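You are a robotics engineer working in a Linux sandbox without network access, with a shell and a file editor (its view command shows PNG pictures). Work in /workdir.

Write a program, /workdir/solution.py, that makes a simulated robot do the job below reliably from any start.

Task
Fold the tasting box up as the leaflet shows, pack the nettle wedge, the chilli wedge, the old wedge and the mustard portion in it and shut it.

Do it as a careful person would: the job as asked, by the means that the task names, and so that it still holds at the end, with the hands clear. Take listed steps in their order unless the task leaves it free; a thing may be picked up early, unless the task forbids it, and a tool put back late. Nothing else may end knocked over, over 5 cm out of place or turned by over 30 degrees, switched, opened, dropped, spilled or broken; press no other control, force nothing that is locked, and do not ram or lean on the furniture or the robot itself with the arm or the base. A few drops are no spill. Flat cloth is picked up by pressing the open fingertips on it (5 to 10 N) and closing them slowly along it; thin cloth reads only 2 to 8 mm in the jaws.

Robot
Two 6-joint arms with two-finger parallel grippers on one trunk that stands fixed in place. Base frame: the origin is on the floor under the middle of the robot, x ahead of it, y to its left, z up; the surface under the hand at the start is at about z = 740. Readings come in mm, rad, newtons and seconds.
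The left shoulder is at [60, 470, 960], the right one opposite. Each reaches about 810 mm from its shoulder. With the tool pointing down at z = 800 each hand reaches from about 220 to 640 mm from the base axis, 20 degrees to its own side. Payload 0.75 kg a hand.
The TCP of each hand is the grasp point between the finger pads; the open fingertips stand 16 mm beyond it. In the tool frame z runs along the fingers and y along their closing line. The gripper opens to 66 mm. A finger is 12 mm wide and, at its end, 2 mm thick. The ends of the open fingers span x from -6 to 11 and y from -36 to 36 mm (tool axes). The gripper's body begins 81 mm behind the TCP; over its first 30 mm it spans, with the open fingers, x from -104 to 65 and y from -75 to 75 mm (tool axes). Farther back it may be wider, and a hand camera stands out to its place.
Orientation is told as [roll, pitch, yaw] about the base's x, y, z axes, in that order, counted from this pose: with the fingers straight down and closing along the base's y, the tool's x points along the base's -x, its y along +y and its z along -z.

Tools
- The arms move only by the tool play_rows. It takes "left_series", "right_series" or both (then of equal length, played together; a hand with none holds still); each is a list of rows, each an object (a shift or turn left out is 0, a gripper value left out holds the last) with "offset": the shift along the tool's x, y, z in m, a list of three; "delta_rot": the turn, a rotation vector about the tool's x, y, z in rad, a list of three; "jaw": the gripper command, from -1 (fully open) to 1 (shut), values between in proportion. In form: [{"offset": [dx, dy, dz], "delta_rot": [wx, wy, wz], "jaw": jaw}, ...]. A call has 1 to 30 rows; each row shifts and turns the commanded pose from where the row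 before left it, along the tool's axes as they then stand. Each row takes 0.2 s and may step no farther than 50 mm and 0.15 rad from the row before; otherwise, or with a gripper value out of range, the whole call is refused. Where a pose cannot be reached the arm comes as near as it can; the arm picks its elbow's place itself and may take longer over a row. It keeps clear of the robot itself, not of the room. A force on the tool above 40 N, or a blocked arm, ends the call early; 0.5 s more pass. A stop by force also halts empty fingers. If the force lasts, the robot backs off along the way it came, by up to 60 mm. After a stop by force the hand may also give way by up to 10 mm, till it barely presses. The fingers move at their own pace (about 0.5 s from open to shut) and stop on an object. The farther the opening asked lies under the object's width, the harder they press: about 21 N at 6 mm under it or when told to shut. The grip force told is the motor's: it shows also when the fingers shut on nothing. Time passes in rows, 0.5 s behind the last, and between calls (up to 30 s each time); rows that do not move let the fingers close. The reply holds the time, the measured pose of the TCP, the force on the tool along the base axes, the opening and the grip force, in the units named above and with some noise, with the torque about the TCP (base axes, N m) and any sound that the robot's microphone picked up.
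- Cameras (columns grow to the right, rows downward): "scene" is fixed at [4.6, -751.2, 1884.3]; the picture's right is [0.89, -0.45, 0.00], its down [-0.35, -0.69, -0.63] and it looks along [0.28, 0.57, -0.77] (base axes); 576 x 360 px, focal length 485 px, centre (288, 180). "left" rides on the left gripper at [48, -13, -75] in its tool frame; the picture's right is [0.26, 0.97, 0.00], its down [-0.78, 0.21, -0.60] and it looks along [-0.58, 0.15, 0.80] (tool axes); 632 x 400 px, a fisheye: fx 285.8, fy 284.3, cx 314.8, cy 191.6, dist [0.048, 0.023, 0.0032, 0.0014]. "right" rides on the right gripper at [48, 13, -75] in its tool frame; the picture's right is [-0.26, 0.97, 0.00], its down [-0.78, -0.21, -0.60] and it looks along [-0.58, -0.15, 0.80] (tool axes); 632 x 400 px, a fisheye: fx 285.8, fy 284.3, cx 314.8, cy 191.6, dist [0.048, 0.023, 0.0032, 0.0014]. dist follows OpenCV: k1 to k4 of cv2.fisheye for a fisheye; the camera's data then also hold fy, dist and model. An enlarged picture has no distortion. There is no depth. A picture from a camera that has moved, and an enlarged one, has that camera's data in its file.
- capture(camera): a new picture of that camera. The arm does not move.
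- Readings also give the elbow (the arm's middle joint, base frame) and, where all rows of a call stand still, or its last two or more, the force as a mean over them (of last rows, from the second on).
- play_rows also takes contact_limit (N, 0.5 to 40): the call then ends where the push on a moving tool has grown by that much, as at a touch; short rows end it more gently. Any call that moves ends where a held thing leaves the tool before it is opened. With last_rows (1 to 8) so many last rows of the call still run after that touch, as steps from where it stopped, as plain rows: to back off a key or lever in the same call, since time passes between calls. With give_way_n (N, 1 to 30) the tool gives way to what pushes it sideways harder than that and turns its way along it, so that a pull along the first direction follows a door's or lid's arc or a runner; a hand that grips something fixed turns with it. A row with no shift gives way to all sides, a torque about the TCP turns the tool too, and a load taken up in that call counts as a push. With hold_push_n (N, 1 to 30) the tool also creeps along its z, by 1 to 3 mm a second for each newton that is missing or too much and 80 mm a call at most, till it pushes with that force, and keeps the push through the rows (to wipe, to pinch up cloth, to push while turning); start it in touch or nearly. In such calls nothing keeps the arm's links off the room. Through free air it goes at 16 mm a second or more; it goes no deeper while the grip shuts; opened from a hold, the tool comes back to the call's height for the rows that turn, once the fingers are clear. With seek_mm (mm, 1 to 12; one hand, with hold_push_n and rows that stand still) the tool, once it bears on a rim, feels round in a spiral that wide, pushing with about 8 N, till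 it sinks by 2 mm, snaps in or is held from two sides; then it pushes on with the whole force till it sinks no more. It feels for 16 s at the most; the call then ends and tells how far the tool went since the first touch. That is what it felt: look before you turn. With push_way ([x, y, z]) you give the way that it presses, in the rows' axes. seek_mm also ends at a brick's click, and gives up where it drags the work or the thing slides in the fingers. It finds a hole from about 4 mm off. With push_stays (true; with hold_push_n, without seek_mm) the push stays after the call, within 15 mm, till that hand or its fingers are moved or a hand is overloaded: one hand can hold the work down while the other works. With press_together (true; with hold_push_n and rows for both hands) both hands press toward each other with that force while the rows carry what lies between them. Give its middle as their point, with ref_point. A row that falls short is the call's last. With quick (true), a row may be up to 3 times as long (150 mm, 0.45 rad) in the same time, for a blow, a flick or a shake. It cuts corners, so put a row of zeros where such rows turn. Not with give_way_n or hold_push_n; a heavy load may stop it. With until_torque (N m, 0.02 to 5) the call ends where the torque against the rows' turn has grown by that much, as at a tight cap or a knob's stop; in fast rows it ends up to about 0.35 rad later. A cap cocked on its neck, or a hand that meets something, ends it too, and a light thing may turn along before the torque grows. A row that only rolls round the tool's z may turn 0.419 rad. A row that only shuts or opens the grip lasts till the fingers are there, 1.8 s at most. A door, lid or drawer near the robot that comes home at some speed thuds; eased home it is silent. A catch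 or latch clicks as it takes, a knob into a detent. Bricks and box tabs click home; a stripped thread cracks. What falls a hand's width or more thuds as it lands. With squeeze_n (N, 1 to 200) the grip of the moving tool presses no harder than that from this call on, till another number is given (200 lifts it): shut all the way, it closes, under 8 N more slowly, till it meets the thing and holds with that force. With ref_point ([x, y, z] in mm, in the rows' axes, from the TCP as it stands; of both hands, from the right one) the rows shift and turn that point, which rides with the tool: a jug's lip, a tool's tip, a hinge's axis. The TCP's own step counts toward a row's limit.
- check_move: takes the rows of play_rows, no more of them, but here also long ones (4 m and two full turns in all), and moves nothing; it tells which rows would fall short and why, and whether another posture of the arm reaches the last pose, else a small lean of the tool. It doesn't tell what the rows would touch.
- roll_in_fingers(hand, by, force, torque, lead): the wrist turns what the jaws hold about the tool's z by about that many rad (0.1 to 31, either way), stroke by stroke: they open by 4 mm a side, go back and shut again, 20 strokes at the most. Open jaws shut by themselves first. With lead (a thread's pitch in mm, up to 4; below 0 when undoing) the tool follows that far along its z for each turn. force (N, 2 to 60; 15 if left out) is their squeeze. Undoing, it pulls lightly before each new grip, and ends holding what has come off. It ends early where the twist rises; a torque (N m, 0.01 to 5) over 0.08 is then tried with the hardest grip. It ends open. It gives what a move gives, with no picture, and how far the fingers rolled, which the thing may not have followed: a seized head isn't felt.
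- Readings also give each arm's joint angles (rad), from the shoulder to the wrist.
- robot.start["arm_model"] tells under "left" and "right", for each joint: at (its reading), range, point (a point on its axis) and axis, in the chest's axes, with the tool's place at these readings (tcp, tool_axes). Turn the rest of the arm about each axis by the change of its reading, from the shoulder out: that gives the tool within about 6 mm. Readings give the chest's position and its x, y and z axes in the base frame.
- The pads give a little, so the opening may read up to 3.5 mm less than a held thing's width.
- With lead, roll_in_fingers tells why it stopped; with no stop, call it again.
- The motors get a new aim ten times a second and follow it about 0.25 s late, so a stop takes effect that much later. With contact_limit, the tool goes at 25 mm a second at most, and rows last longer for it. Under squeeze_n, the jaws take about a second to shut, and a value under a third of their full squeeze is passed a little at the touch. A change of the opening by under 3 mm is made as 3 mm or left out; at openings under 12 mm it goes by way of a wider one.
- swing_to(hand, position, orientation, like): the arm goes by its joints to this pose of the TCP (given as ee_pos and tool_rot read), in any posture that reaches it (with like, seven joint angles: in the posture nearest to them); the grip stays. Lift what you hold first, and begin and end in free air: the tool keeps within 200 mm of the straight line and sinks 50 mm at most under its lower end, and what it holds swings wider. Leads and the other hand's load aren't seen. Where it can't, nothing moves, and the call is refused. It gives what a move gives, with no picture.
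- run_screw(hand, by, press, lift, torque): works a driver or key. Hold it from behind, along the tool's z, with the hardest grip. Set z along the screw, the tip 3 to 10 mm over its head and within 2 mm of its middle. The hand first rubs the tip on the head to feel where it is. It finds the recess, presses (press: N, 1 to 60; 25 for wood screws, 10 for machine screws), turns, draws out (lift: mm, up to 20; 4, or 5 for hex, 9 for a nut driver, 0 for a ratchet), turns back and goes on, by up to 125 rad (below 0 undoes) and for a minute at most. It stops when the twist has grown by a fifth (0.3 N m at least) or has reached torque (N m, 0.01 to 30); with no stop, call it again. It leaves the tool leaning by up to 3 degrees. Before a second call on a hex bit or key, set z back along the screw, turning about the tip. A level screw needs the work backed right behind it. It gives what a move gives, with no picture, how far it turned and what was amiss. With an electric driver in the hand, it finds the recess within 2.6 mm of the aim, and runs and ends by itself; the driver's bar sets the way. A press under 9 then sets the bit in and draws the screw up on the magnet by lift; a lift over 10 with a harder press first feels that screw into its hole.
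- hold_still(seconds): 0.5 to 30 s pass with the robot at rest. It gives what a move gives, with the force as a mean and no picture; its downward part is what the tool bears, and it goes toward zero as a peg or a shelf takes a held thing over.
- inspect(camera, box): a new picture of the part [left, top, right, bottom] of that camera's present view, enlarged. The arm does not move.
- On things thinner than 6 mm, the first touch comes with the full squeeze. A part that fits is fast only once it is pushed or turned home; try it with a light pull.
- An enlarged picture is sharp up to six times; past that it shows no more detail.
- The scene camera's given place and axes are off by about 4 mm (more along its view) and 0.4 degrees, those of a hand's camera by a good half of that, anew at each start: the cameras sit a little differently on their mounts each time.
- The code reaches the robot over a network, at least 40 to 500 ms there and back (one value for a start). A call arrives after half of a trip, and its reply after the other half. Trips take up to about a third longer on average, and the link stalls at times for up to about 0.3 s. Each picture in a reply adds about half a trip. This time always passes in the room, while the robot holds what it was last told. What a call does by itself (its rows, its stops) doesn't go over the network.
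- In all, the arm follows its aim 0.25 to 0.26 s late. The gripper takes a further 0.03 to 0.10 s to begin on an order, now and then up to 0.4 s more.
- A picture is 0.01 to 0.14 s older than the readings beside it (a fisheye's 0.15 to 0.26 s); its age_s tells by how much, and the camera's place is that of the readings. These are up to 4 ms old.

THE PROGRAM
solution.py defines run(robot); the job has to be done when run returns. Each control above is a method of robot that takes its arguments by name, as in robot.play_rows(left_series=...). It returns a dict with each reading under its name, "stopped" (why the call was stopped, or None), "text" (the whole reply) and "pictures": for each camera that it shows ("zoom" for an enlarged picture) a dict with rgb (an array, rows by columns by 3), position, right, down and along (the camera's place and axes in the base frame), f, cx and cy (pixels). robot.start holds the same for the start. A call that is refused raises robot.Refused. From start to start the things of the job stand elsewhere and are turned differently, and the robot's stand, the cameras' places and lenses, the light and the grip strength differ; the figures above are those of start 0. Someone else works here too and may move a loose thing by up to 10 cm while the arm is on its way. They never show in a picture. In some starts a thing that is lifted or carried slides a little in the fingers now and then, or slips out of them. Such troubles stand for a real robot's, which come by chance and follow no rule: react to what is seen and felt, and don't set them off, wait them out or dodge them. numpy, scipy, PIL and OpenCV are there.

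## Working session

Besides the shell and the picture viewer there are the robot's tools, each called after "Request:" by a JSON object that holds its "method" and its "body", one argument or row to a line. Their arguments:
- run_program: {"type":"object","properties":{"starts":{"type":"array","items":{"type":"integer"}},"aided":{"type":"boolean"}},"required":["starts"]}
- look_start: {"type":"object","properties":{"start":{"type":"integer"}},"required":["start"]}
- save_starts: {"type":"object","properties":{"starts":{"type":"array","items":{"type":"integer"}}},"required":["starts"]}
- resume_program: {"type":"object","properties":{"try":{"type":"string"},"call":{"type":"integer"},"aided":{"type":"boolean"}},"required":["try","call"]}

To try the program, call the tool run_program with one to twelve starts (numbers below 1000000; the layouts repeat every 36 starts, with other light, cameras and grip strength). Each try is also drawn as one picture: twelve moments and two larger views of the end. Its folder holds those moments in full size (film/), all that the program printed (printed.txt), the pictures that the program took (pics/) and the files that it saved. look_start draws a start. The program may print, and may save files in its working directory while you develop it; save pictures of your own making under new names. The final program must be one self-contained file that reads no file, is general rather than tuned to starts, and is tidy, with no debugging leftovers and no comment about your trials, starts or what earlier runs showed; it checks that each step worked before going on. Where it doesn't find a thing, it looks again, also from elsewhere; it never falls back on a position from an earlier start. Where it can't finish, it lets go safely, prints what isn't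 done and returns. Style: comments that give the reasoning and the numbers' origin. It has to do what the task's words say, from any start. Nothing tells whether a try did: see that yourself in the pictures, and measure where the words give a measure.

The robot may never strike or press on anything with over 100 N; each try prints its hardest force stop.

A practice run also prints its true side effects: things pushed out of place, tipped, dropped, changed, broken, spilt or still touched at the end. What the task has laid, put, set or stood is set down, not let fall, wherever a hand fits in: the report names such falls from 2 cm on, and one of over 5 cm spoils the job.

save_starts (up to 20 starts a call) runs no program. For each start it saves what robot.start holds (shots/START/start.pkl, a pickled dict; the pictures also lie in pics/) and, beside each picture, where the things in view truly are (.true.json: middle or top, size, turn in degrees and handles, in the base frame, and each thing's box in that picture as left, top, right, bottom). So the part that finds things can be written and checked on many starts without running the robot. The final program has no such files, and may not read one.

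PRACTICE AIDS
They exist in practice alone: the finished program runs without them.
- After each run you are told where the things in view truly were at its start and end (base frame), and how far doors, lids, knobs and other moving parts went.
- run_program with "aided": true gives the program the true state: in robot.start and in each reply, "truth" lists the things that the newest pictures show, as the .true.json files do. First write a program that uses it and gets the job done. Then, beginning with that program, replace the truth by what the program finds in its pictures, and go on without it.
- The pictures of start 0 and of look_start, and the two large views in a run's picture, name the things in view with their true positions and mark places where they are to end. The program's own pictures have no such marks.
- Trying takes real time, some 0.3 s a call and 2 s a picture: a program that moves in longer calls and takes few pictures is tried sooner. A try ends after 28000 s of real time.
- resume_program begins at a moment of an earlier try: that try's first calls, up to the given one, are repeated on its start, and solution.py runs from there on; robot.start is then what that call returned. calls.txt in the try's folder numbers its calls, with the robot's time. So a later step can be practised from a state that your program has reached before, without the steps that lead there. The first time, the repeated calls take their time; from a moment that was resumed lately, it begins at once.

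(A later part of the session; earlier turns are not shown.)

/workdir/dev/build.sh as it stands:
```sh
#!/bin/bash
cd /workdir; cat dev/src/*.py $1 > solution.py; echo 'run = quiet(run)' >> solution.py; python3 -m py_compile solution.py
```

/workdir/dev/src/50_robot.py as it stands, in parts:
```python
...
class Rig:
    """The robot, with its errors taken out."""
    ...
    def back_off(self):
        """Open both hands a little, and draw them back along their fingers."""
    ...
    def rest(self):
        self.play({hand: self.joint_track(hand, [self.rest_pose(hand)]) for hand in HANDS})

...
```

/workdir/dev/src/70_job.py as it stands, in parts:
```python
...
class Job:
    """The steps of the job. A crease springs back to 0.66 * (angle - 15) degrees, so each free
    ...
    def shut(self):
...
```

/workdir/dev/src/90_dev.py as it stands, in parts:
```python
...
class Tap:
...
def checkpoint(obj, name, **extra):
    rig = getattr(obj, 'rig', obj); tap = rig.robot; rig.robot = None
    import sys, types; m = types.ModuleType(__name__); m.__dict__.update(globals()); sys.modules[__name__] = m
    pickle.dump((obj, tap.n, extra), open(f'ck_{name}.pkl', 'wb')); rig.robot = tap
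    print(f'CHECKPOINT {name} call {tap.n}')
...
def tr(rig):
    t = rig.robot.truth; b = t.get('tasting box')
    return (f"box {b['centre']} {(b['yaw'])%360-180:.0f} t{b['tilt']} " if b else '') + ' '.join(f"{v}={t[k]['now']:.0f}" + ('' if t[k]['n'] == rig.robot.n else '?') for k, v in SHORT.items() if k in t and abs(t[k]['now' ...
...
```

```bash
cd /workdir; cat dev/src/30_vision.py dev/src/35_box.py dev/src/40_blank.py
```

```text
# ---------------------------------------------------------------------------------------------
# Pictures
# ---------------------------------------------------------------------------------------------

# Colours are told by log(red / green) and log(blue / green), which shade hardly changes. Each
# picture is balanced so that the table has its usual colour, the mean over many lights.
TABLE_HUE, CARD_HUE = vec(-0.27, -0.20), vec(0.13, -0.28)


def camera_pose(picture):
    R = np.stack([picture["right"], picture["down"], picture["along"]], 1)
    return pose(picture["position"], Rotation.from_matrix(R).as_matrix())


class View:
    """A picture, the true pose T of its camera, and the colour measures taken from it.

    `mount` is the camera's pose on its tool, if it rides on one.
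    """

    def __init__(self, picture, T, mount=None):
        self.lens = {k: picture[k] for k in ("f", "fy", "cx", "cy", "dist") if k in picture}
        self.T, self.mount = T, mount
        self.rgb = cv2.GaussianBlur(picture["rgb"].astype(np.float32), (0, 0), 0.7)
        logs = np.log(self.rgb + 4)
        self.light = logs.mean(2)
        self.hue = logs[..., ::2] - logs[..., 1:2]
        # Where the table has to be, it is the greenest thing of any size.
        hues = np.stack([self.on_table(self.hue[..., k], (300, 600), 560)[2].ravel() for k in (0, 1)], 1)
        lights = self.on_table(self.light, (300, 600), 560)[2].ravel()
        hues, lights = hues[lights > np.log(60)], lights[lights > np.log(60)]
        self.table_light = np.log(120)
        if len(hues) > 50:
            table = hues[:, 0] < np.percentile(hues[:, 0], 5) + 0.1
            cast = np.median(hues[table], 0) - TABLE_HUE
            if cast[0] < 0.22:
                self.hue, self.table_light = self.hue - cast, np.median(lights[table])
        # Red against blue, scaled to 0 on the table and 1 on card; the grey robot reads 0.15.
        self.card = (self.hue - TABLE_HUE) @ (1, -1) / ((CARD_HUE - TABLE_HUE) @ (1, -1))
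        # Green against red: 1 on the table, 0 on card and 0.3 on grey.
        self.green = (CARD_HUE[0] - self.hue[..., 0]) / (CARD_HUE[0] - TABLE_HUE[0])

    def project(self, X, T=None):
        T = self.T if T is None else T
        Y = (X - T[:3, 3]) @ T[:3, :3]
        lens = self.lens
        if lens.get("dist") is not None:
            r = np.hypot(Y[..., 0], Y[..., 1]) + 1e-9
            t = np.arctan2(r, Y[..., 2])
            s = t * np.polyval(np.r_[lens["dist"][::-1], 1], t * t) / r
        else:
            s = 1 / np.maximum(Y[..., 2], 1.0)
        return np.stack([lens["f"] * Y[..., 0] * s + lens["cx"],
                         lens.get("fy", lens["f"]) * Y[..., 1] * s + lens["cy"]], -1)

    def sample(self, image, px):
        """The image's values at pixels; nan outside it."""
        return map_coordinates(image, [px[..., 1] - 0.5, px[..., 0] - 0.5], order=1, cval=np.nan)

    def unhidden(self, X):
        """Which points are sure not to be hidden by the robot: those above or between the open
        fingers, whose lower edges run from x = -8 at the tips back at a slope of 0.36."""
        if self.mount is None:
            return np.zeros(len(X), bool)
        eye, rays = self.mount[:3, 3], (X - self.T[:3, 3]) @ self.T[:3, :3] @ self.mount[:3, :3].T
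        edge = vec(1, 0, -0.36)
        reach = (vec(-8, 0, 16) - eye) @ edge / np.minimum(rays @ edge, -1e-6)
        return (rays[:, 0] > -0.36 * rays[:, 2]) | (np.abs(eye[1] + reach * rays[:, 1]) < 29)

    def on_table(self, image, depth=(100, 900), width=760, cell=4.0):
        """An image laid onto the table's plane: the cells' x and y, and the values."""
        x, y = np.meshgrid(np.arange(*depth, cell), np.arange(-width, width, cell), indexing="ij")
        return x, y, self.sample(image, self.project(np.stack([x, y, np.full_like(x, TABLE)], -1)))


# ---------------------------------------------------------------------------------------------
# The box as a set of hinged panels
# ---------------------------------------------------------------------------------------------
# The box frame has its origin on the table under the middle of the box's floor. Its u axis
# points away from the robot and v to the robot's left, where the front wall is. The sizes are
# measured in pictures of the flat blank.

CARD = 2.8               # thickness of the card (mm); it hinges about its middle
U, V = vec(1, 0, 0), vec(0, 1, 0)


def crease(origin, out):
    """The frame of a crease: x points out along its flat panel, y along the crease, z up."""
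    return pose(origin, np.stack([out, np.cross(UP, out), UP], 1))


class Panel:
    def __init__(self, parent, at, out, corners):
        self.parent = parent
        self.crease = crease((*at, 0), out)
        self.corners = np.c_[corners, np.zeros(len(corners))]
        self.length = ((self.corners - self.crease[:3, 3]) @ out).max()
        edges = np.roll(self.corners, -1, 0) - self.corners
        self.outward = unit(np.cross(edges, UP))
        self.outward *= np.sign(self.outward[0] @ (self.corners[0] - self.corners.mean(0)))
        self.bounds = (self.outward * self.corners).sum(1)
        # Points every 5 mm along the edges, in the middle of the card, and the ways out from them.
        rim = [(corner + unit(edge) * s + UP * CARD / 2, out)
               for corner, edge, out in zip(self.corners, edges, self.outward)
               for s in np.arange(4, np.linalg.norm(edge) - 3.9, 5)]
        self.rim, self.rim_out = np.reshape(rim, (-1, 2, 3)).transpose(1, 0, 2)
        grid = np.mgrid[-150:150:3.0, -380:220:3.0, CARD / 2:CARD:CARD].reshape(3, -1).T
        self.face = grid[(grid @ self.outward.T < self.bounds).all(1)]


def strip(*half):
    """An outline that is the same on both sides of the v axis."""
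    return list(half) + [(-u, v) for u, v in half[::-1]]


PANELS = {
    "floor": Panel(None, (0, 0), V, strip((91.5, -96.5), (91.5, 96.5))),
    "front": Panel("floor", (0, 96.5), V, strip((91.5, 96.5), (91.5, 149.6))),
    "top": Panel("front", (0, 149.6), V, strip((89, 149.6), (89, 156.4))),
    "inner": Panel("top", (0, 156.4), V, strip((89, 156.4), (86.5, 209.4))),
    "back": Panel("floor", (0, -96.5), -V, strip((91.5, -149.5), (91.5, -96.5))),
    "lid": Panel("back", (0, -149.5), -V, strip((87, -332.7), (87, -149.5))),
    "flap": Panel("lid", (0, -332.7), -V, strip((70.5, -377.3), (82.5, -332.7))),
}
for where, s in (("near", -1), ("far", 1)):
    PANELS[where + " side"] = Panel("floor", (91.5 * s, 0), U * s, np.multiply(
        [(91.5, -93.2), (145, -93.2), (145, 93.2), (91.5, 93.2)], (s, 1)))
    for end, t in (("front", 1), ("back", -1)):
        PANELS[f"{where} {end} ear"] = Panel(where + " side", (118 * s, 93.2 * t), V * t, np.multiply(
            [(94, 93.2), (143.2, 93.2), (143.2, 133.5), (133, 153.5), (94, 153.5)], (s, t)))
    PANELS[where + " tab"] = Panel("inner", (50 * s, 209.4), V, np.multiply(
        [(34, 209.4), (67, 209.4), (66, 212.4), (35, 212.4)], (s, 1)))
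    PANELS[where + " wing"] = Panel("lid", (87 * s, -240), U * s, np.multiply(
        [(87, -326), (132.4, -307.6), (132.4, -203), (122, -184), (112, -170), (100, -158),
         (87, -154.3)], (s, 1)))


def folded(angles):
    """For each panel, the move from its place in the flat blank to where the angles put it."""
    moves = {None: np.eye(4)}
    for name, panel in PANELS.items():
        hinge = panel.crease[:3, 3] + UP * CARD / 2
        moves[name] = moves[panel.parent] @ about(hinge, -panel.crease[:3, 1] * rad(angles.get(name, 0)))
    return moves


class Shape:
    """The box as it stands: its place (x, y, yaw) and the angles of its creases in degrees."""

    def __init__(self, place, angles=()):
        self.place, self.angles = np.array(place, float), dict(angles)
        self.frame = flat(*place)

    def moves(self):
        return {name: self.frame @ move for name, move in folded(self.angles).items() if name}

    def values(self, free):
        return np.r_[self.place[:2], deg(self.place[2]), [self.angles.get(name, 0) for name in free]]

    def with_values(self, free, x):
        return Shape((x[0], x[1], rad(x[2])), {**self.angles, **dict(zip(free, x[3:]))})

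    def corners(self):
        return np.vstack([apply(move, PANELS[name].corners) for name, move in self.moves().items()])


# ---------------------------------------------------------------------------------------------
# Fitting the box to pictures, and calibrating the arms and cameras on the flat blank
# ---------------------------------------------------------------------------------------------

def first_hit(moves, eye, points):
    """How far the rays from the eye through the points go before they meet card; else inf."""
    rays = unit(points - eye)
    nearest = np.full(len(rays), np.inf)
    for name, move in moves.items():
        panel, start, way = PANELS[name], apply(inverse(move), eye), rays @ move[:3, :3]
        reach = (CARD / 2 - start[2]) / (way[:, 2] + 1e-9)
        inside = ((start + way * reach[:, None]) @ panel.outward.T < panel.bounds + 0.1).all(1)
        nearest = np.where(inside & (reach > 0), np.minimum(nearest, reach), nearest)
    return nearest


class Contours:
    """The points of the panels' edges that a view should show, and the borders found near them."""

    def __init__(self, view, shape, names=PANELS):
        self.view, moves, eye = view, shape.moves(), view.T[:3, 3]
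        parts = []
        for name in names:
            panel, R = PANELS[name], moves[name][:3, :3]
            middle, out = apply(moves[name], panel.rim), panel.rim_out @ R.T
            along = np.cross(R[:, 2], out)
            across = unit(np.cross(middle - eye, along))
            across *= np.sign((across * out).sum(1))[:, None]
            # Of the card's two faces, the one that lies farther out in the picture makes the contour.
            local = panel.rim + np.sign(across @ R[:, 2])[:, None] * UP * CARD / 2
            parts.append((np.full(len(local), name), local, apply(moves[name], local), along, across,
                          (across * out).sum(1) < 0.12))
        owner, local, X, along, across, edge_on = (np.concatenate(part) for part in zip(*parts))
        depth = np.linalg.norm(X - eye, axis=1)
        behind = np.minimum(*(first_hit(moves, eye, X + d * across) for d in (1, 5))) - depth
        shows = (first_hit(moves, eye, X - 2.5 * across) > depth - 10) & (behind > 18)
        shows &= ~(edge_on & np.isfinite(behind))
        self.owner, self.local, self.on_card = owner[shows], local[shows], np.isfinite(behind[shows])
        X, along, across = X[shows], along[shows], across[shows]
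        self.px, self.unhidden = view.project(X), view.unhidden(X)
        self.tangent = view.project(X + along) - self.px
        self.normal = unit(self.tangent[:, ::-1] * (-1, 1))
        self.normal *= np.sign((self.normal * (view.project(X + across) - self.px)).sum(1))[:, None]

    def borders(self, steps):
        """How sharp a border there is at each step (half pixels) outward from each point.

        Against the table the card shows by its colour; against other card an upright panel
        shows by its shade. Means along the edge smooth out the flutes, 8 mm apart.
        """
        view = self.view
        px = (self.px[:, None, None] + self.normal[:, None, None] * steps[:, None, None]
              + self.tangent[:, None, None] * vec(-2.7, 0, 2.7)[:, None])
        card, green, light = (np.nan_to_num(view.sample(image, px).mean(2))
                              for image in (view.card, view.green, view.light))
        inner, outer = np.s_[:, :-12], np.s_[:, 12:]
        # Grey beyond the card is the floor past the table's edge, unless it is the robot.
        against_table = (card[:, 4:-8] - card[:, 8:-4]) * (
            (green[outer] > 0.65) | (self.unhidden[:, None] & (card[outer] < 0.4) & (light[outer] > 0)))
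        against_card = (light[:, 8:-4] - light[:, 4:-8]) * 2 * (card[outer] > 0.65) * (
            light[outer] - light[inner] > 0.1)
        return np.where(self.on_card[:, None], against_card, against_table) * (card[inner] > 0.65)

    def match(self, reach):
        """Move the pixels onto the borders within so many pixels; drop the points without one."""
        steps = np.arange(-reach - 3, reach + 3.01, 0.5)
        sharp = self.borders(steps)
        rows, best = np.arange(len(sharp)), sharp.argmax(1)
        found = (sharp[rows, best] > 0.15) & (best > 0) & (best < sharp.shape[1] - 1)
        best = np.clip(best, 1, sharp.shape[1] - 2)
        a, b, c = (sharp[rows, best + k] for k in (-1, 0, 1))
        shift = steps[best + 6] + 0.5 * np.clip(0.5 * (a - c) / (a - 2 * b + c - 1e-9), -1, 1)
        self.px = self.px + self.normal * shift[:, None]
        for key in ("owner", "local", "on_card", "px", "normal"):
            setattr(self, key, getattr(self, key)[found])
        self.names, self.index = np.unique(self.owner, return_inverse=True)
        return self

    def misfit(self, moves, T=None):
        """How far (pixels) the model's points lie from the borders found."""
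        M = np.reshape([moves[name] for name in self.names], (-1, 4, 4))[self.index]
        X = np.einsum("nij,nj->ni", M[:, :3, :3], self.local) + M[:, :3, 3]
        # A border of shade may lie on either side of the cut edge, so it counts for less.
        return ((self.view.project(X, T) - self.px) * self.normal).sum(1) / (1 + 1.5 * self.on_card)


def robust_fit(residuals, x, prior, spread, scale, rounds=4):
    """Gauss-Newton with Cauchy weights of the given scale, and a prior on every parameter."""
    x = np.array(x, float)
    for _ in range(rounds):
        r = residuals(x)
        J = np.stack([(residuals(x + d) - r) / 1e-3 for d in np.eye(len(x)) * 1e-3], 1)
        w = 1 / (1 + (r / scale) ** 2) / scale ** 2
        H = J.T @ (J * w[:, None]) + np.diag(1 / spread ** 2)
        x -= np.linalg.solve(H, J.T @ (w * r) + (x - prior) / spread ** 2)
    return x, np.linalg.inv(H)


def search(view, shape, turns):
    """Rough place of the box in a wide view: card inside its outline and table around it."""
    x, y, card = view.on_table(view.card)
    evidence = ((card > 0.65) * 1.0 - (view.on_table(view.green)[2] > 0.65)).astype(np.float32)
    ray = shape.frame[:3, 3] - view.T[:3, 3]
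    best = (-np.inf, None)
    for yaw in shape.place[2] + rad(np.arange(-turns, turns + 1, 2)):
        mask = np.zeros((221, 221), np.uint8)
        for name, move in Shape((0, 0, yaw), shape.angles).moves().items():
            corners = apply(move, PANELS[name].corners)
            shadow = corners - np.outer((corners[:, 2] - TABLE) / ray[2], ray)
            cv2.fillPoly(mask, [np.round(shadow[:, 1::-1] / 4 + 110).astype(np.int32)], 1)
        kernel = (2.0 * mask - cv2.dilate(mask, np.ones((13, 13), np.uint8))).astype(np.float32)
        score = cv2.filter2D(evidence, -1, kernel, borderType=cv2.BORDER_CONSTANT) / mask.sum()
        at = np.unravel_index(score.argmax(), score.shape)
        if score[at] > best[0]:
            best = (score[at], Shape((x[at], y[at], yaw), shape.angles))
    return best


def evidence(view, shape, names):
    """How much speaks for some panels being where the shape has them: the card that they alone
    account for (in patches of 16 pixels), less the background that they would hide, and the points of
    their edges that lie on a border of shade."""
    moves, eye = shape.moves(), view.T[:3, 3]
    others = {name: move for name, move in moves.items() if name not in names}
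    total = 0.0
    for name in names:
        X = apply(moves[name], PANELS[name].face)
        X = X[np.isinf(first_hit(others, eye, X))]
        px = view.project(X)
        area = np.abs(np.linalg.det(np.stack([view.project(X + 3 * moves[name][:3, k]) - px for k in (0, 1)], 1)))
        card = view.sample(view.card, px)
        bare = (view.sample(view.green, px) > 0.65) | (view.unhidden(X) & (card < 0.4))
        total += area / 16 @ ((card > 0.65) * 1.0 - bare)
    contours = Contours(view, shape, names)
    sharp = contours.borders(np.arange(-4.5, 4.6, 0.5)).max(1, initial=0)[contours.on_card]
    return total + (np.clip(sharp / 0.3, 0, 1) - 0.2).sum()


def with_children(name):
    return [name] + [child for other, panel in PANELS.items() if panel.parent == name
                     for child in with_children(other)]


def refine(views, shape, spreads, reaches, names=PANELS):
    """Fit the place and the angles in `spreads`, which tells how far off each may be."""
    free = list(spreads)
    x = prior = shape.values(free)
    for reach in reaches:
        seen = [Contours(view, shape.with_values(free, x), names).match(reach) for view in views]

        def residuals(x):
            moves = shape.with_values(free, x).moves()
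            return np.concatenate([contours.misfit(moves) for contours in seen])

        x, cover = robust_fit(residuals, x, prior, vec(20, 20, 5, *spreads.values()),
                              max(0.5, reach / 6), rounds=3)
    shape = shape.with_values(free, x)
    shape.doubt = dict(zip(["x", "y", "yaw"] + free, np.sqrt(np.diag(cover))))
    shape.support = int((np.abs(residuals(x)) < 1).sum())
    return shape


def fit_shape(views, shape, ranges, fixed=()):
    """Fit the box to views. `ranges` gives the lowest and highest angle of the creases just worked."""
    unknown = {child for name in ranges for child in with_children(name)}
    loose = [name for name in {**shape.angles, **ranges} if name not in fixed]
    shape = refine(views, shape, {name: 2.0 for name in loose if name not in unknown}, (24, 12, 6, 3),
                   [name for name in PANELS if name not in unknown])
    # A second round, because an ear is only found once its side is, and helps to find the side.
    for _ in range(1 + (len(ranges) > 1)):
        for name, (low, high) in ranges.items():
            def score(angle):
                trial = Shape(shape.place, {**shape.angles, name: angle})
                return sum(evidence(view, trial, with_children(name)) for view in views)

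            shape.angles[name] = max(np.arange(low, high + 1, 3.0), key=score)
    return refine(views, shape, dict.fromkeys(loose, 4.0), (5, 3, 3))


def lock_on(view, blank):
    """Match the flat blank in a view whose camera may be 20 mm and 6 degrees off its given pose."""
    given, centre = view.T, apply(view.T, (0, 0, 90))     # the errors turn about the fingertips
    x, moves = np.zeros(6), blank.moves()
    for reach in (45, 30, 16, 8, 4, 3):
        view.T = small(x, centre) @ given
        contours = Contours(view, blank).match(reach)
        view.T = given
        if len(contours.px) < 30:
            return None

        def residuals(x):
            return contours.misfit(moves, small(x, centre) @ given)

        x, _ = robust_fit(residuals, x, np.zeros(6), vec(4, 4, 4, 1.5, 1.5, 1.5), max(0.5, reach / 6))
    return contours if np.median(np.abs(residuals(x))) < 0.5 else None


# Spreads of the errors, from the task sheet: joint offsets (degrees), then the arm's foot, the
# hand camera and the scene camera (mm and degrees).
ARM_SPREAD = vec(1, 1, 1, 3, 3, 3, 6, 6, 6, 0.5, 0.5, 0.5, 2.5, 2.5, 5, 0.3, 0.3, 0.3)
SCENE_SPREAD = vec(4, 4, 8, 0.4, 0.4, 0.4)


def adjust(arms, shots, scene, place):
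    """Fit all errors and the blank's place to matched outlines.

    `shots` are (hand or None for the scene camera, joints, matched contours). Gives the median
    misfit of each shot in pixels, the scene camera's pose and the blank's place.
    """
    def unpack(x):
        errors = {"left": x[:18], "right": x[18:36]}
        cameras = [arms[h].camera(q, errors[h]) if h else scene @ small(x[36:42])
                   for h, q, _ in shots]
        return errors, cameras, dict.fromkeys(PANELS, flat(x[42], x[43], rad(x[44])))

    def misfits(x):
        _, cameras, moves = unpack(x)
        return [contours.misfit(moves, T) for T, (_, _, contours) in zip(cameras, shots)]

    prior = np.r_[np.zeros(42), place[:2], deg(place[2])]
    # Neighbouring outline points share their errors, so the priors get the weight of ten.
    spread = np.r_[ARM_SPREAD, ARM_SPREAD, SCENE_SPREAD, 50, 50, 10] / 3
    x = prior.copy()
    for scale in (20, 5, 1.5, 0.6, 0.5):
        x, _ = robust_fit(lambda x: np.concatenate(misfits(x)), x, prior, spread, scale, rounds=2)
    for hand, error in unpack(x)[0].items():
        arms[hand].error = error
    return ([np.median(np.abs(r)) for r in misfits(x)], scene @ small(x[36:42]),
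            vec(x[42], x[43], rad(x[44])))
```

```bash
cd /workdir; cat > dev/src/80_run.py <<'EOF'


def run(robot):
    rig = Rig(robot)
    job = Job(rig)
    steps = [("make room for the blank", job.prepare), ("fold the sides up", job.sides),
             ("fold the ears in", job.ears), ("lock the front wall", job.front),
             ("pack the portions", job.pack), ("fold the wings and the flap in", job.wings),
             ("shut the lid", job.shut)]
    try:
        while steps:
            steps[0][1]()
            checkpoint(job, steps[0][1].__name__)
            del steps[0]
        print("The box is folded, packed and shut.")
    except (Trouble, robot.Refused, ValueError, np.linalg.LinAlgError) as why:
        print(f"Not done: {', '.join(name for name, _ in steps)} ({why}).")
        rig.back_off()
    rig.rest()
EOF
cat > dev/exp/whole.py <<'EOF'
_run = run
Rig.watch = False
def run(robot):
    tap = Tap(robot)
    try: _run(tap)
    finally:
        class R: robot = tap
        r = tap.capture(camera='scene'); print('END', r.get('time_s'), tap.n, tr(R))
EOF
dev/build.sh dev/exp/whole.py
```

```text
(no output)
```

Request:
{"method": "run_program", "body": {
  "starts": [57,69],
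  "aided": true
}}

```text
start 57: the program ran to its end; ended at 544 s after 275 calls; force stops 0; side effects: none; picture: runs/081_start57/film.png
truly, at the start (base frame, mm): tasting box middle [406.0, 74.0, 741.0], turned 153.0 degrees; nettle wedge middle [477.0, 370.0, 752.0], turned 145.0 degrees; tasting box inside top [405.0, 73.0, 743.0], turned 153.0 degrees; chilli wedge middle [322.0, 412.0, 752.0], turned -116.0 degrees; old wedge middle [557.0, -402.0, 752.0], turned 85.0 degrees; mustard portion middle [464.0, -352.0, 752.0], turned 117.0 degrees; tasting box right side middle [300.0, 127.0, 741.0], turned to 0.0 degrees (shut 90.0, open 0.0); tasting box right front ear middle [355.0, 237.0, 741.0], turned to -0.0 degrees (shut 90.0, open 0.0); tasting box lid middle [298.0, -141.0, 741.0], turned to 0.0 degrees (shut 90.0, open 0.0); tasting box back wall middle [351.0, -36.0, 741.0], turned to -0.0 degrees (shut 90.0, open 0.0); tasting box left lid wing middle [393.0, -193.0, 741.0], turned to 0.0 degrees (shut 90.0, open 0.0); tasting box right back ear middle [246.0, 18.0, 741.0], turned to 0.0 degrees (shut 90.0, open 0.0); tasting box front wall middle [461.0, 185.0, 741.0], turned to -0.0 degrees (shut 90.0, open 0.0); tasting box left back ear middle [457.0, -88.0, 741.0], turned to 0.0 degrees (shut 90.0, open 0.0); tasting box right lid wing middle [200.0, -96.0, 741.0], turned to 0.0 degrees (shut 90.0, open 0.0); tasting box wall top middle [475.0, 211.0, 741.0], turned to -0.0 degrees (shut 90.0, open 0.0)
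truly, at the end (base frame, mm): tasting box middle [387.0, 62.0, 742.0], turned -178.0 degrees; nettle wedge middle [477.0, 370.0, 752.0], turned 145.0 degrees; tasting box inside top [388.0, 60.0, 743.0], turned -178.0 degrees; old wedge middle [557.0, -402.0, 752.0], turned 85.0 degrees; mustard portion middle [443.0, -428.0, 752.0], turned 117.0 degrees; tasting box lid flap middle [402.0, -293.0, 742.0], turned to 0.0 degrees (shut 90.0, open 0.0); tasting box inner wall middle [380.0, 244.0, 742.0], turned to 0.0 degrees (shut 90.0, open 0.0); tasting box wall top middle [381.0, 215.0, 742.0], turned to -0.0 degrees (shut 90.0, open 0.0); tasting box right lid wing middle [290.0, -187.0, 742.0], turned to 0.0 degrees (shut 90.0, open 0.0); tasting box front wall middle [382.0, 185.0, 742.0], turned to 0.1 degrees (shut 90.0, open 0.0); tasting box lid middle [397.0, -180.0, 741.0], turned to 0.0 degrees (shut 90.0, open 0.0); tasting box right front ear middle [265.0, 179.0, 742.0], turned to 0.0 degrees (shut 90.0, open 0.0); tasting box left front ear middle [500.0, 189.0, 745.0], turned to 0.0 degrees (shut 90.0, open 0.0); tasting box left lid wing middle [505.0, -179.0, 742.0], turned to 0.0 degrees (shut 90.0, open 0.0); tasting box right back ear middle [275.0, -66.0, 742.0], turned to 0.1 degrees (shut 90.0, open 0.0); tasting box back wall middle [393.0, -62.0, 741.0], turned to -0.0 degrees (shut 90.0, open 0.0)
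truly, parts that move: tasting box right side turns from 90 (shut) to 0 (open) degrees: 0 at the start, 0 to 0 on the way, 0 at the end; tasting box right front ear turns from 90 (shut) to 0 (open) degrees: -0 at the start, -0 to -0 on the way, 0 at the end; tasting box lid turns from 90 (shut) to 0 (open) degrees: 0 at the start, 0 to 0 on the way, 0 at the end; tasting box back wall turns from 90 (shut) to 0 (open) degrees: -0 at the start, -0 to -0 on the way, -0 at the end; tasting box left lid wing turns from 90 (shut) to 0 (open) degrees: 0 at the start, 0 to 0 on the way, 0 at the end; tasting box right back ear turns from 90 (shut) to 0 (open) degrees: 0 at the start, 0 to 0.1 on the way, 0.1 at the end; tasting box front wall turns from 90 (shut) to 0 (open) degrees: -0 at the start, -0 to 0.1 on the way, 0.1 at the end; tasting box left back ear turns from 90 (shut) to 0 (open) degrees: 0 at the start, 0 to 0 on the way, 0 at the end
END None 275 box [387.0, 62.0, 742.0] 2 t0 fS=9?

start 69: the program ran to its end; ended at 953 s after 515 calls; force stops 2, the hardest at 42 N; side effects: none; picture: runs/081_start69/film.png
truly, at the start (base frame, mm): tasting box middle [382.0, 36.0, 741.0], turned 179.0 degrees; nettle wedge middle [610.0, 443.0, 752.0], turned -72.0 degrees; tasting box inside top [381.0, 34.0, 743.0], turned 179.0 degrees; chilli wedge middle [277.0, 322.0, 752.0], turned -84.0 degrees; old wedge middle [648.0, -295.0, 752.0], turned 108.0 degrees; mustard portion middle [619.0, -426.0, 752.0], turned 146.0 degrees; tasting box right front ear middle [267.0, 161.0, 741.0], turned to -0.0 degrees (shut 90.0, open 0.0); tasting box front wall middle [385.0, 159.0, 741.0], turned to -0.0 degrees (shut 90.0, open 0.0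); tasting box wall top middle [385.0, 189.0, 741.0], turned to -0.0 degrees (shut 90.0, open 0.0); tasting box inner wall middle [386.0, 218.0, 741.0], turned to -0.0 degrees (shut 90.0, open 0.0); tasting box right back ear middle [261.0, -84.0, 741.0], turned to 0.0 degrees (shut 90.0, open 0.0); tasting box right side middle [263.0, 39.0, 741.0], turned to 0.0 degrees (shut 90.0, open 0.0); tasting box right lid wing middle [268.0, -206.0, 741.0], turned to 0.0 degrees (shut 90.0, open 0.0); tasting box back wall middle [378.0, -87.0, 741.0], turned to -0.0 degrees (shut 90.0, open 0.0); tasting box left front ear middle [503.0, 156.0, 741.0], turned to -0.0 degrees (shut 90.0, open 0.0); tasting box lid middle [376.0, -205.0, 741.0], turned to 0.0 degrees (shut 90.0, open 0.0)
truly, at the end (base frame, mm): tasting box middle [388.0, 69.0, 741.0], turned -177.0 degrees; nettle wedge middle [610.0, 443.0, 752.0], turned -72.0 degrees; tasting box inside top [388.0, 67.0, 743.0], turned -177.0 degrees; chilli wedge middle [340.0, 389.0, 752.0], turned -2.0 degrees; old wedge middle [648.0, -295.0, 752.0], turned 108.0 degrees; mustard portion middle [619.0, -426.0, 752.0], turned 146.0 degrees; tasting box lid flap middle [404.0, -286.0, 742.0], turned to 0.0 degrees (shut 90.0, open 0.0); tasting box wall top middle [382.0, 199.0, 786.0], turned to 20.4 degrees (shut 90.0, open 0.0); tasting box inner wall middle [383.0, 179.0, 804.0], turned to 73.0 degrees (shut 90.0, open 0.0); tasting box front wall middle [382.0, 182.0, 762.0], turned to 51.6 degrees (shut 90.0, open 0.0); tasting box right lid wing middle [291.0, -181.0, 742.0], turned to 0.0 degrees (shut 90.0, open 0.0); tasting box lid middle [399.0, -172.0, 741.0], turned to -0.0 degrees (shut 90.0, open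 0.0); tasting box left lid wing middle [507.0, -171.0, 742.0], turned to 0.0 degrees (shut 90.0, open 0.0); tasting box right side middle [296.0, 65.0, 768.0], turned to 89.4 degrees (shut 90.0, open 0.0); tasting box left side middle [479.0, 73.0, 768.0], turned to 89.4 degrees (shut 90.0, open 0.0); tasting box back wall middle [393.0, -54.0, 741.0], turned to -0.0 degrees (shut 90.0, open 0.0)
truly, parts that move: tasting box right front ear turns from 90 (shut) to 0 (open) degrees: -0 at the start, -45.5 to 154.1 on the way, 86.9 at the end; tasting box front wall turns from 90 (shut) to 0 (open) degrees: -0 at the start, -0 to 90.5 on the way, 51.6 at the end; tasting box wall top turns from 90 (shut) to 0 (open) degrees: -0 at the start, -0 to 97.6 on the way, 20.4 at the end; tasting box inner wall turns from 90 (shut) to 0 (open) degrees: -0 at the start, -1.6 to 122.6 on the way, 73 at the end; tasting box right back ear turns from 90 (shut) to 0 (open) degrees: 0 at the start, -45.5 to 154 on the way, 90.1 at the end; tasting box right side turns from 90 (shut) to 0 (open) degrees: 0 at the start, 0 to 151.1 on the way, 89.4 at the end; tasting box right lid wing turns from 90 (shut) to 0 (open) degrees: 0 at the start, 0 to 0 on the way, 0 at the end; tasting box back wall turns from 90 (shut) to 0 (open) degrees: -0 at the start, -0 to 1.5 on the way, -0 at the end
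END None 515 box [388.0, 69.0, 741.0] 3 t0 nS=89 fS=89? nFE=87 fFE=87 nBE=90? fBE=95? FW=52 WT=20 IW=73
```

```bash
cd /workdir; cut -c1-220 runs/081_start57/log.txt | tail -30; echo ======; cut -c1-220 runs/081_start69/log.txt | grep -n "" | sed -n '/CHECKPOINT ears/,$p' | head -120
```

```text
   look chilli wedge [324.5 399.5] [(0.79, 'chi', [326.0, 398.0, 243.0])]
   look old wedge [ 563.5 -395. ] [(0.67, 'old', [565.0, -392.0, 85.0])]
   look mustard portion [ 468.5 -355. ] [(0.83, 'mus', [470.0, -354.0, 0.0]), (0.45, 'old', [564.0, -394.0, 85.0])]
   look mustard portion [ 470.  -354.5] [(0.84, 'mus', [470.0, -356.0, 0.0])]
   grip 48.3 g4.3 tip [ 469.  -354.9  744.9] true [463.0, -352.0, 752.0] y117.0 t0
   carried 48.3 tip [ 450.3 -430.9  779.1] true [445.0, -428.0, 786.0] y118.0 t0
   put tip [ 451.1 -430.6  838.7] true [443.0, -428.0, 752.0] y117.0 t0
   look mustard portion [ 450. -430.] [(0.85, 'mus', [450.0, -431.0, 0.0]), (0.54, 'old', [565.0, -395.0, 85.0])]
SEE 128 [398.9  61.3  -4.3] n361  box [392.0, 64.0, 742.0] -4 t0 
SEE 137 [401.2  57.4  -0.9] n398  box [395.0, 60.0, 742.0] -1 t0 
CHECKPOINT prepare call 137
  edge: in(-13.3,4.1) out(52.5,-0.5) g0 F[-6.1  2.3 -2.6] 
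  top 30: in(-9.3,3.4) out(28.7,24.6) g0 F[ -0.6   0.4 -22.3] fS=7
  back: in(-8.9,2.5) out(32.8,10.6) g1 F[  4.7  -1.2 -13.1] fS=7
SEE 161 [400.9  57.7  -0.5] n382 fS=8(7) box [394.0, 61.0, 742.0] 0 t0 fS
  edge: in(-14.0,4.7) out(51.8,0.5) g0 F[-8.2  5.2 -1.3] fS=4
  top 30: in(-10.6,3.5) out(24.1,22.9) g0 F[  3.   -1.8 -24.6] 
  back: in(-10.9,2.6) out(29.8,10.5) g1 F[  7.4  -3.1 -15.3] 
SEE 187 [394.7  59.9   2.3] n358 fS=8(8) box [388.0, 63.0, 742.0] 2 t0 fS
  top: in(-108.1,28.1) out(-42.8,21.5) g0 F[ 2.3 -3.4 -5.9] 
  held 157 f1: in(-104.4,29.7) out(-39.1,22.9) g0 F[ 2.3 -3.3 -3.7] 
SEE 217 [394.6  59.    2.2] n367 fS=10(8) fFE=-0(0) fBE=-1(0) box [388.0, 62.0, 742.0] 2 t0 fS
  top: in(-106.8,24.7) out(-41.5,18.4) g0 F[-0.3 -0.7 -2.6] 
  held 160 f3: in(-106.1,26.1) out(-40.8,19.8) g0 F[ 1.6 -2.8 -3.8] 
SEE 243 [394.5  59.6   2.1] n366 fS=10(9) fFE=-1(0) fBE=-1(0) box [388.0, 63.0, 742.0] 2 t0 fS
  top: in(-107.9,24.2) out(-42.6,17.2) g0 F[ 0.3 -0.9 -3.9] 
  held 162 f0: in(-103.5,25.7) out(-38.3,18.8) g0 F[ 1.9 -4.  -3. ] 
SEE 269 [393.7  58.8   2.2] n366 fS=10(9) fFE=-0(0) fBE=-1(0) box [387.0, 62.0, 742.0] 2 t0 fS
Not done: fold the sides up, fold the ears in, lock the front wall, pack the portions, fold the wings and the flap in, shut the lid (the far side would not stay up).
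END None 275 box [387.0, 62.0, 742.0] 2 t0 fS=9?
======
44:CHECKPOINT ears call 320
45:  edge: in(75.2,5.1) out(111.0,0.1) g6 F[-10.7  -0.7  -4.2] fFE=86 nBE=90 fBE=96
46:  top: in(34.5,60.1) out(66.2,72.3) g0 F[ 0.2 -1.8 -4.6] fFE=86 nBE=90 fBE=96 WT=3
47:SEE 339 [396.9  62.6   1.9] n467 fS=92(90) fFE=95(86) fBE=98(96) nS=90(90) nFE=82(84) nBE=84(90) FW=1(0) box [396.0, 60.0, 742.0] 2 t0 nS
48:  edge: in(74.3,4.9) out(110.0,-0.3) g7 F[-9.6  0.  -2.7] fFE=86 nBE=90 fBE=96 WT=3
49:  top: in(44.4,59.7) out(76.5,72.5) g2 F[-3.6  1.1 -4.2] fFE=86 nBE=90 fBE=96 FW=26 WT=24 IW=14
50:SEE 358 [397.  62.   2.] n448 fS=92(90) fFE=94(86) fBE=98(95) nS=89(90) nFE=82(84) nBE=84(90) FW=10(7) box [397.0, 60.0, 742.0] 2 t0 nS
51:CHECKPOINT edge call 358
52:  up: in(-7.8,102.8) out(41.9,64.2) g0 F[-1.8 -0.3 -0.2] fS=88 nFE=89 fFE=89 nBE=90 fBE=95 FW=85 WT=17 IW=7
53:  over: in(-49.7,42.5) out(5.3,32.7) g0 F[-1.8 -0.7 -3.7] nFE=90 fFE=90 nBE=90 fBE=95 FW=90 WT=94 IW=12
54:   call 373 play_rows [] stopped in row 1 (left hand): the held thing left the tool; the commanded pose is now the measured one
55:  down: in(-28.6,17.3) out(1.5,17.3) g2 F[ -2.7  -1.7 -17.8] nFE=90 fFE=90 nBE=90 fBE=95 FW=90 WT=98 IW=53
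56:  w30: in(-29.3,26.7) out(1.5,26.5) g4 F[ -3.6  -3.  -10. ] nFE=90 fFE=90 nBE=90 fBE=95 FW=90 WT=96 IW=46
57:   call 381 play_rows [] stopped in row 1 (left hand): the held thing left the tool; the commanded pose is now the measured one
58:  w26: in(-24.3,24.9) out(1.0,24.7) g1 F[-2.3 -1.4 -6.9] nFE=90 fFE=90 nBE=90 fBE=95 FW=90 WT=97 IW=54
59:  w22: in(-19.7,23.7) out(1.0,23.5) g4 F[-1.9 -1.1 -5.5] nFE=90 fFE=90 nBE=90 fBE=95 FW=89 WT=97 IW=62
60:  w18: in(-18.9,23.7) out(1.1,23.5) g11 F[-0.7 -0.5 -4.6] nFE=90 fFE=90 nBE=90 fBE=95 FW=89 WT=97 IW=63
61:  w14: in(-17.6,24.0) out(1.0,23.7) g29 F[ 0.4  0.2 -4. ] nFE=90 fFE=90 nBE=90 fBE=95 FW=89 WT=92 IW=69
62:  w10: in(-17.3,24.1) out(1.1,23.7) g28 F[ 1.7  0.8 -3.1] nFE=90 fFE=90 nBE=90 fBE=95 FW=89 WT=91 IW=71
63:  pull 0: in(-17.1,24.0) out(1.1,23.8) g27 F[-1.8 -1.2 -7.7] nFE=90 fFE=90 nBE=90 fBE=95 FW=89 WT=91 IW=72
64:  pull 6: in(-17.0,23.9) out(1.2,23.8) g27 F[ 4.1 -1.2 -6.1] nFE=90 fFE=90 nBE=90 fBE=95 FW=89 WT=90 IW=72
65:  pull 12: in(-16.6,23.7) out(1.3,23.6) g27 F[10.  -1.2 -4.2] nFE=90 fFE=90 nBE=90 fBE=95 FW=89 WT=90 IW=74
66:  pull 17: in(-15.8,23.7) out(1.7,23.6) g25 F[14.7 -1.4 -3. ] nFE=90 fFE=90 nBE=90 fBE=95 FW=89 WT=87 IW=77
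67:  pinch: in(-14.6,24.0) out(2.2,23.9) g23 F[-0.5 -0.3 -6.8] nFE=90 fFE=90 nBE=90 fBE=95 FW=89 WT=84 IW=81
68:  home 10: in(-14.6,24.0) out(2.2,23.9) g23 F[-0.5 -0.3 -6.8] nFE=90 fFE=90 nBE=90 fBE=95 FW=89 WT=84 IW=81
69:SEE 399 [395.7  62.7   1.7] n490 fS=92(90) fFE=94(87) fBE=98(95) nS=89(90) nFE=83(87) nBE=83(90) FW=50(52) WT=59(57) IW=50(45) box [395.0, 60.0, 742.0] 2 t0 nS
70:CHECKPOINT edge call 399
71:   call 410 play_rows [] stopped in row 4 (left hand): the held thing left the tool; the commanded pose is now the measured one
72:  over: in(-45.4,40.7) out(9.7,31.5) g1 F[-5.  -2.3 -4.9] nFE=89 fFE=89 nBE=90 fBE=95 FW=76 IW=45
73:  down: in(-35.4,20.8) out(6.7,20.7) g27 F[ -4.3  -3.4 -22.6] nFE=89 fFE=89 nBE=90 fBE=95 FW=81 WT=5 IW=120
74:  w30: in(-35.4,20.7) out(6.5,20.6) g33 F[2.7 2.5 4.5] nFE=89 fFE=89 nBE=90 fBE=95 FW=81 WT=5 IW=120
75:  w26: in(-34.8,21.3) out(7.1,20.8) g33 F[3.  2.  4.1] nFE=89 fFE=89 nBE=90 fBE=95 FW=81 WT=5 IW=120
76:  w22: in(-34.7,21.4) out(7.2,20.8) g33 F[4.6 2.8 5.3] nFE=89 fFE=89 nBE=90 fBE=95 FW=81 WT=5 IW=120
77:  w18: in(-33.9,21.3) out(7.9,20.7) g32 F[5.3 2.8 5.7] nFE=89 fFE=89 nBE=90 fBE=95 FW=81 WT=5 IW=120
78:  w14: in(-32.6,21.1) out(9.3,20.5) g33 F[5.4 2.3 5.8] nFE=89 fFE=89 nBE=90 fBE=95 FW=81 WT=5 IW=120
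79:  w10: in(-32.3,21.1) out(9.6,20.5) g32 F[6.7 2.8 6.7] nFE=89 fFE=89 nBE=90 fBE=95 FW=81 WT=5 IW=120
80:  pull 0: in(-32.8,20.0) out(8.8,20.7) g32 F[-6.  -4.2 -4.8] nFE=89 fFE=89 nBE=90 fBE=95 FW=83 WT=4 IW=121
81:  pull 6: in(-31.9,19.7) out(9.5,20.6) g32 F[-0.5 -4.5 -3.2] nFE=89 fFE=89 nBE=90 fBE=95 FW=82 WT=4 IW=122
82:  pull 12: in(-31.7,19.7) out(9.7,20.6) g32 F[ 5.3 -4.7 -1.5] nFE=89 fFE=89 nBE=90 fBE=95 FW=82 WT=4 IW=122
83:   call 429 play_rows [] stopped in row 2 (right hand): the force on the tool passed its limit at 42 N (the readings are from after the stop); the commanded pose is now the measured one
84:   STOPPED stopped in row 2 (right hand): the force on the tool passed its limit at 42 N (the readings are from after the stop); the commanded pose is now the measured one
85:SEE 439 [392.8  65.1   2.1] n474 fS=91(90) fFE=95(87) fBE=99(95) nS=89(90) nFE=83(87) nBE=83(90) FW=49(52) WT=57(21) IW=44(72) box [393.0, 63.0, 742.0] 2 t0 nS
86:CHECKPOINT edge call 439
87:  over: in(-49.5,52.4) out(6.1,41.9) g0 F[ -8.8  -6.  -18.3] nFE=89 fFE=89 nBE=90 fBE=95 FW=85 WT=21 IW=72
88:  down: in(-36.1,27.6) out(7.4,27.1) g29 F[ -7.7  -5.8 -31.6] nFE=89 fFE=89 nBE=90 fBE=95 FW=81 WT=3 IW=121
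89:  w30: in(-36.1,29.7) out(7.1,29.1) g29 F[2.3 2.8 2.2] nFE=89 fFE=89 nBE=90 fBE=95 FW=81 WT=3 IW=122
90:  w26: in(-35.3,30.4) out(7.9,29.8) g30 F[2.1 1.8 0.9] nFE=89 fFE=89 nBE=90 fBE=95 FW=81 WT=3 IW=121
91:  w22: in(-34.9,30.7) out(8.2,30.0) g30 F[3.  1.8 1.2] nFE=89 fFE=89 nBE=90 fBE=95 FW=81 WT=3 IW=121
92:  w18: in(-34.3,31.2) out(8.9,30.5) g29 F[3.1 1.2 0.5] nFE=89 fFE=89 nBE=90 fBE=95 FW=81 WT=2 IW=121
93:  w14: in(-33.7,31.3) out(9.5,30.4) g30 F[4.  1.2 0.9] nFE=89 fFE=89 nBE=90 fBE=95 FW=81 WT=2 IW=121
94:  w10: in(-32.9,31.6) out(10.3,30.7) g29 F[4.2 0.7 0.5] nFE=89 fFE=89 nBE=90 fBE=95 FW=81 WT=2 IW=121
95:  pull 0: in(-33.5,28.8) out(9.5,29.2) g29 F[-7.3 -4.6 -7.7] nFE=89 fFE=89 nBE=90 fBE=95 FW=82 WT=2 IW=122
96:  pull 6: in(-33.2,28.7) out(9.8,29.3) g29 F[-1.5 -4.8 -6.1] nFE=89 fFE=89 nBE=90 fBE=95 FW=82 WT=2 IW=123
97:  pull 12: in(-33.1,28.7) out(9.9,29.3) g29 F[ 4.4 -4.9 -4.4] nFE=89 fFE=89 nBE=90 fBE=95 FW=82 WT=3 IW=122
98:  pull 17: in(-33.1,29.2) out(10.1,29.8) g29 F[ 9.  -5.2 -3.8] nFE=89 fFE=89 nBE=90 fBE=95 FW=82 WT=4 IW=122
99:  pinch: in(-29.3,32.7) out(13.9,32.3) g29 F[-0.8 -2.8 -7. ] nFE=89 fFE=89 nBE=90 fBE=95 FW=81 WT=2 IW=122 TILT2
100:  home 10: in(-29.3,32.7) out(13.9,32.3) g29 F[-0.8 -2.8 -7. ] nFE=89 fFE=89 nBE=90 fBE=95 FW=81 WT=2 IW=122 TILT2
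101:SEE 470 [386.7  71.5   2.8] n378 fS=91(90) fFE=95(87) fBE=99(95) nS=90(90) nFE=83(87) nBE=83(90) FW=49(52) WT=55(19) IW=49(73) box [387.0, 69.0, 742.0] 2 t0 nS
102:CHECKPOINT edge call 470
103:  over: in(-49.2,51.2) out(4.9,41.2) g4 F[ -8.2  -5.4 -17.4] nFE=89 fFE=89 nBE=90 fBE=95 FW=86 WT=23 IW=77
104:   call 482 play_rows [] stopped in row 2 (left hand): the held thing left the tool; the commanded pose is now the measured one
105:  down: in(-30.1,16.1) out(13.6,16.7) g30 F[ -6.7  -3.7 -20.6] nFE=88 fFE=88 nBE=90 fBE=95 FW=74 WT=10 IW=106
106:  w30: in(-30.2,16.3) out(13.5,16.9) g31 F[-2.9 -0.8  0. ] nFE=88 fFE=88 nBE=90 fBE=95 FW=74 WT=10 IW=106
107:  w26: in(-30.3,16.6) out(13.4,16.8) g31 F[-1.1  0.2  1.4] nFE=88 fFE=88 nBE=90 fBE=95 FW=74 WT=9 IW=107
108:  w22: in(-27.9,15.6) out(15.8,15.8) g30 F[-0.8  0.6  2.9] nFE=88 fFE=88 nBE=90 fBE=95 FW=71 WT=11 IW=107
109:  w18: in(-27.5,15.6) out(16.2,15.6) g30 F[0.7 1.4 4.1] nFE=88 fFE=88 nBE=90 fBE=95 FW=70 WT=12 IW=107
110:  w14: in(-27.1,15.8) out(16.6,15.6) g31 F[1.9 1.9 5. ] nFE=88 fFE=88 nBE=90 fBE=95 FW=70 WT=12 IW=107
111:  w10: in(-26.7,15.9) out(17.0,15.5) g30 F[3.1 2.3 5.8] nFE=88 fFE=88 nBE=90 fBE=95 FW=70 WT=12 IW=107
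112:  pull 0: in(-36.3,17.9) out(7.4,18.3) g31 F[-5.1 -3.  -5.7] nFE=89 fFE=89 nBE=90 fBE=95 FW=82 WT=2 IW=106
113:  pull 6: in(-28.2,15.0) out(15.5,16.6) g31 F[-4.3 -5.2 -5.6] nFE=88 fFE=88 nBE=90 fBE=95 FW=74 WT=11 IW=107
114:   call 499 play_rows [] stopped in row 3 (right hand): the force on the tool passed its limit at 41 N (the readings are from after the stop); the commanded pose is now the measured one
115:   STOPPED stopped in row 3 (right hand): the force on the tool passed its limit at 41 N (the readings are from after the stop); the commanded pose is now the measured one
116:SEE 509 [387.4  70.8   3. ] n470 fS=91(89) fFE=95(87) fBE=99(95) nS=90(89) nFE=83(87) nBE=84(90) FW=49(52) WT=56(20) IW=45(73) box [388.0, 69.0, 741.0] 3 t0 nS
117:Not done: lock the front wall, pack the portions, fold the wings and the flap in, shut the lid (the inner wall's tabs would not click home).
118:END None 515 box [388.0, 69.0, 741.0] 3 t0 nS=89 fS=89? nFE=87 fFE=87 nBE=90? fBE=95? FW=52 WT=20 IW=73
```

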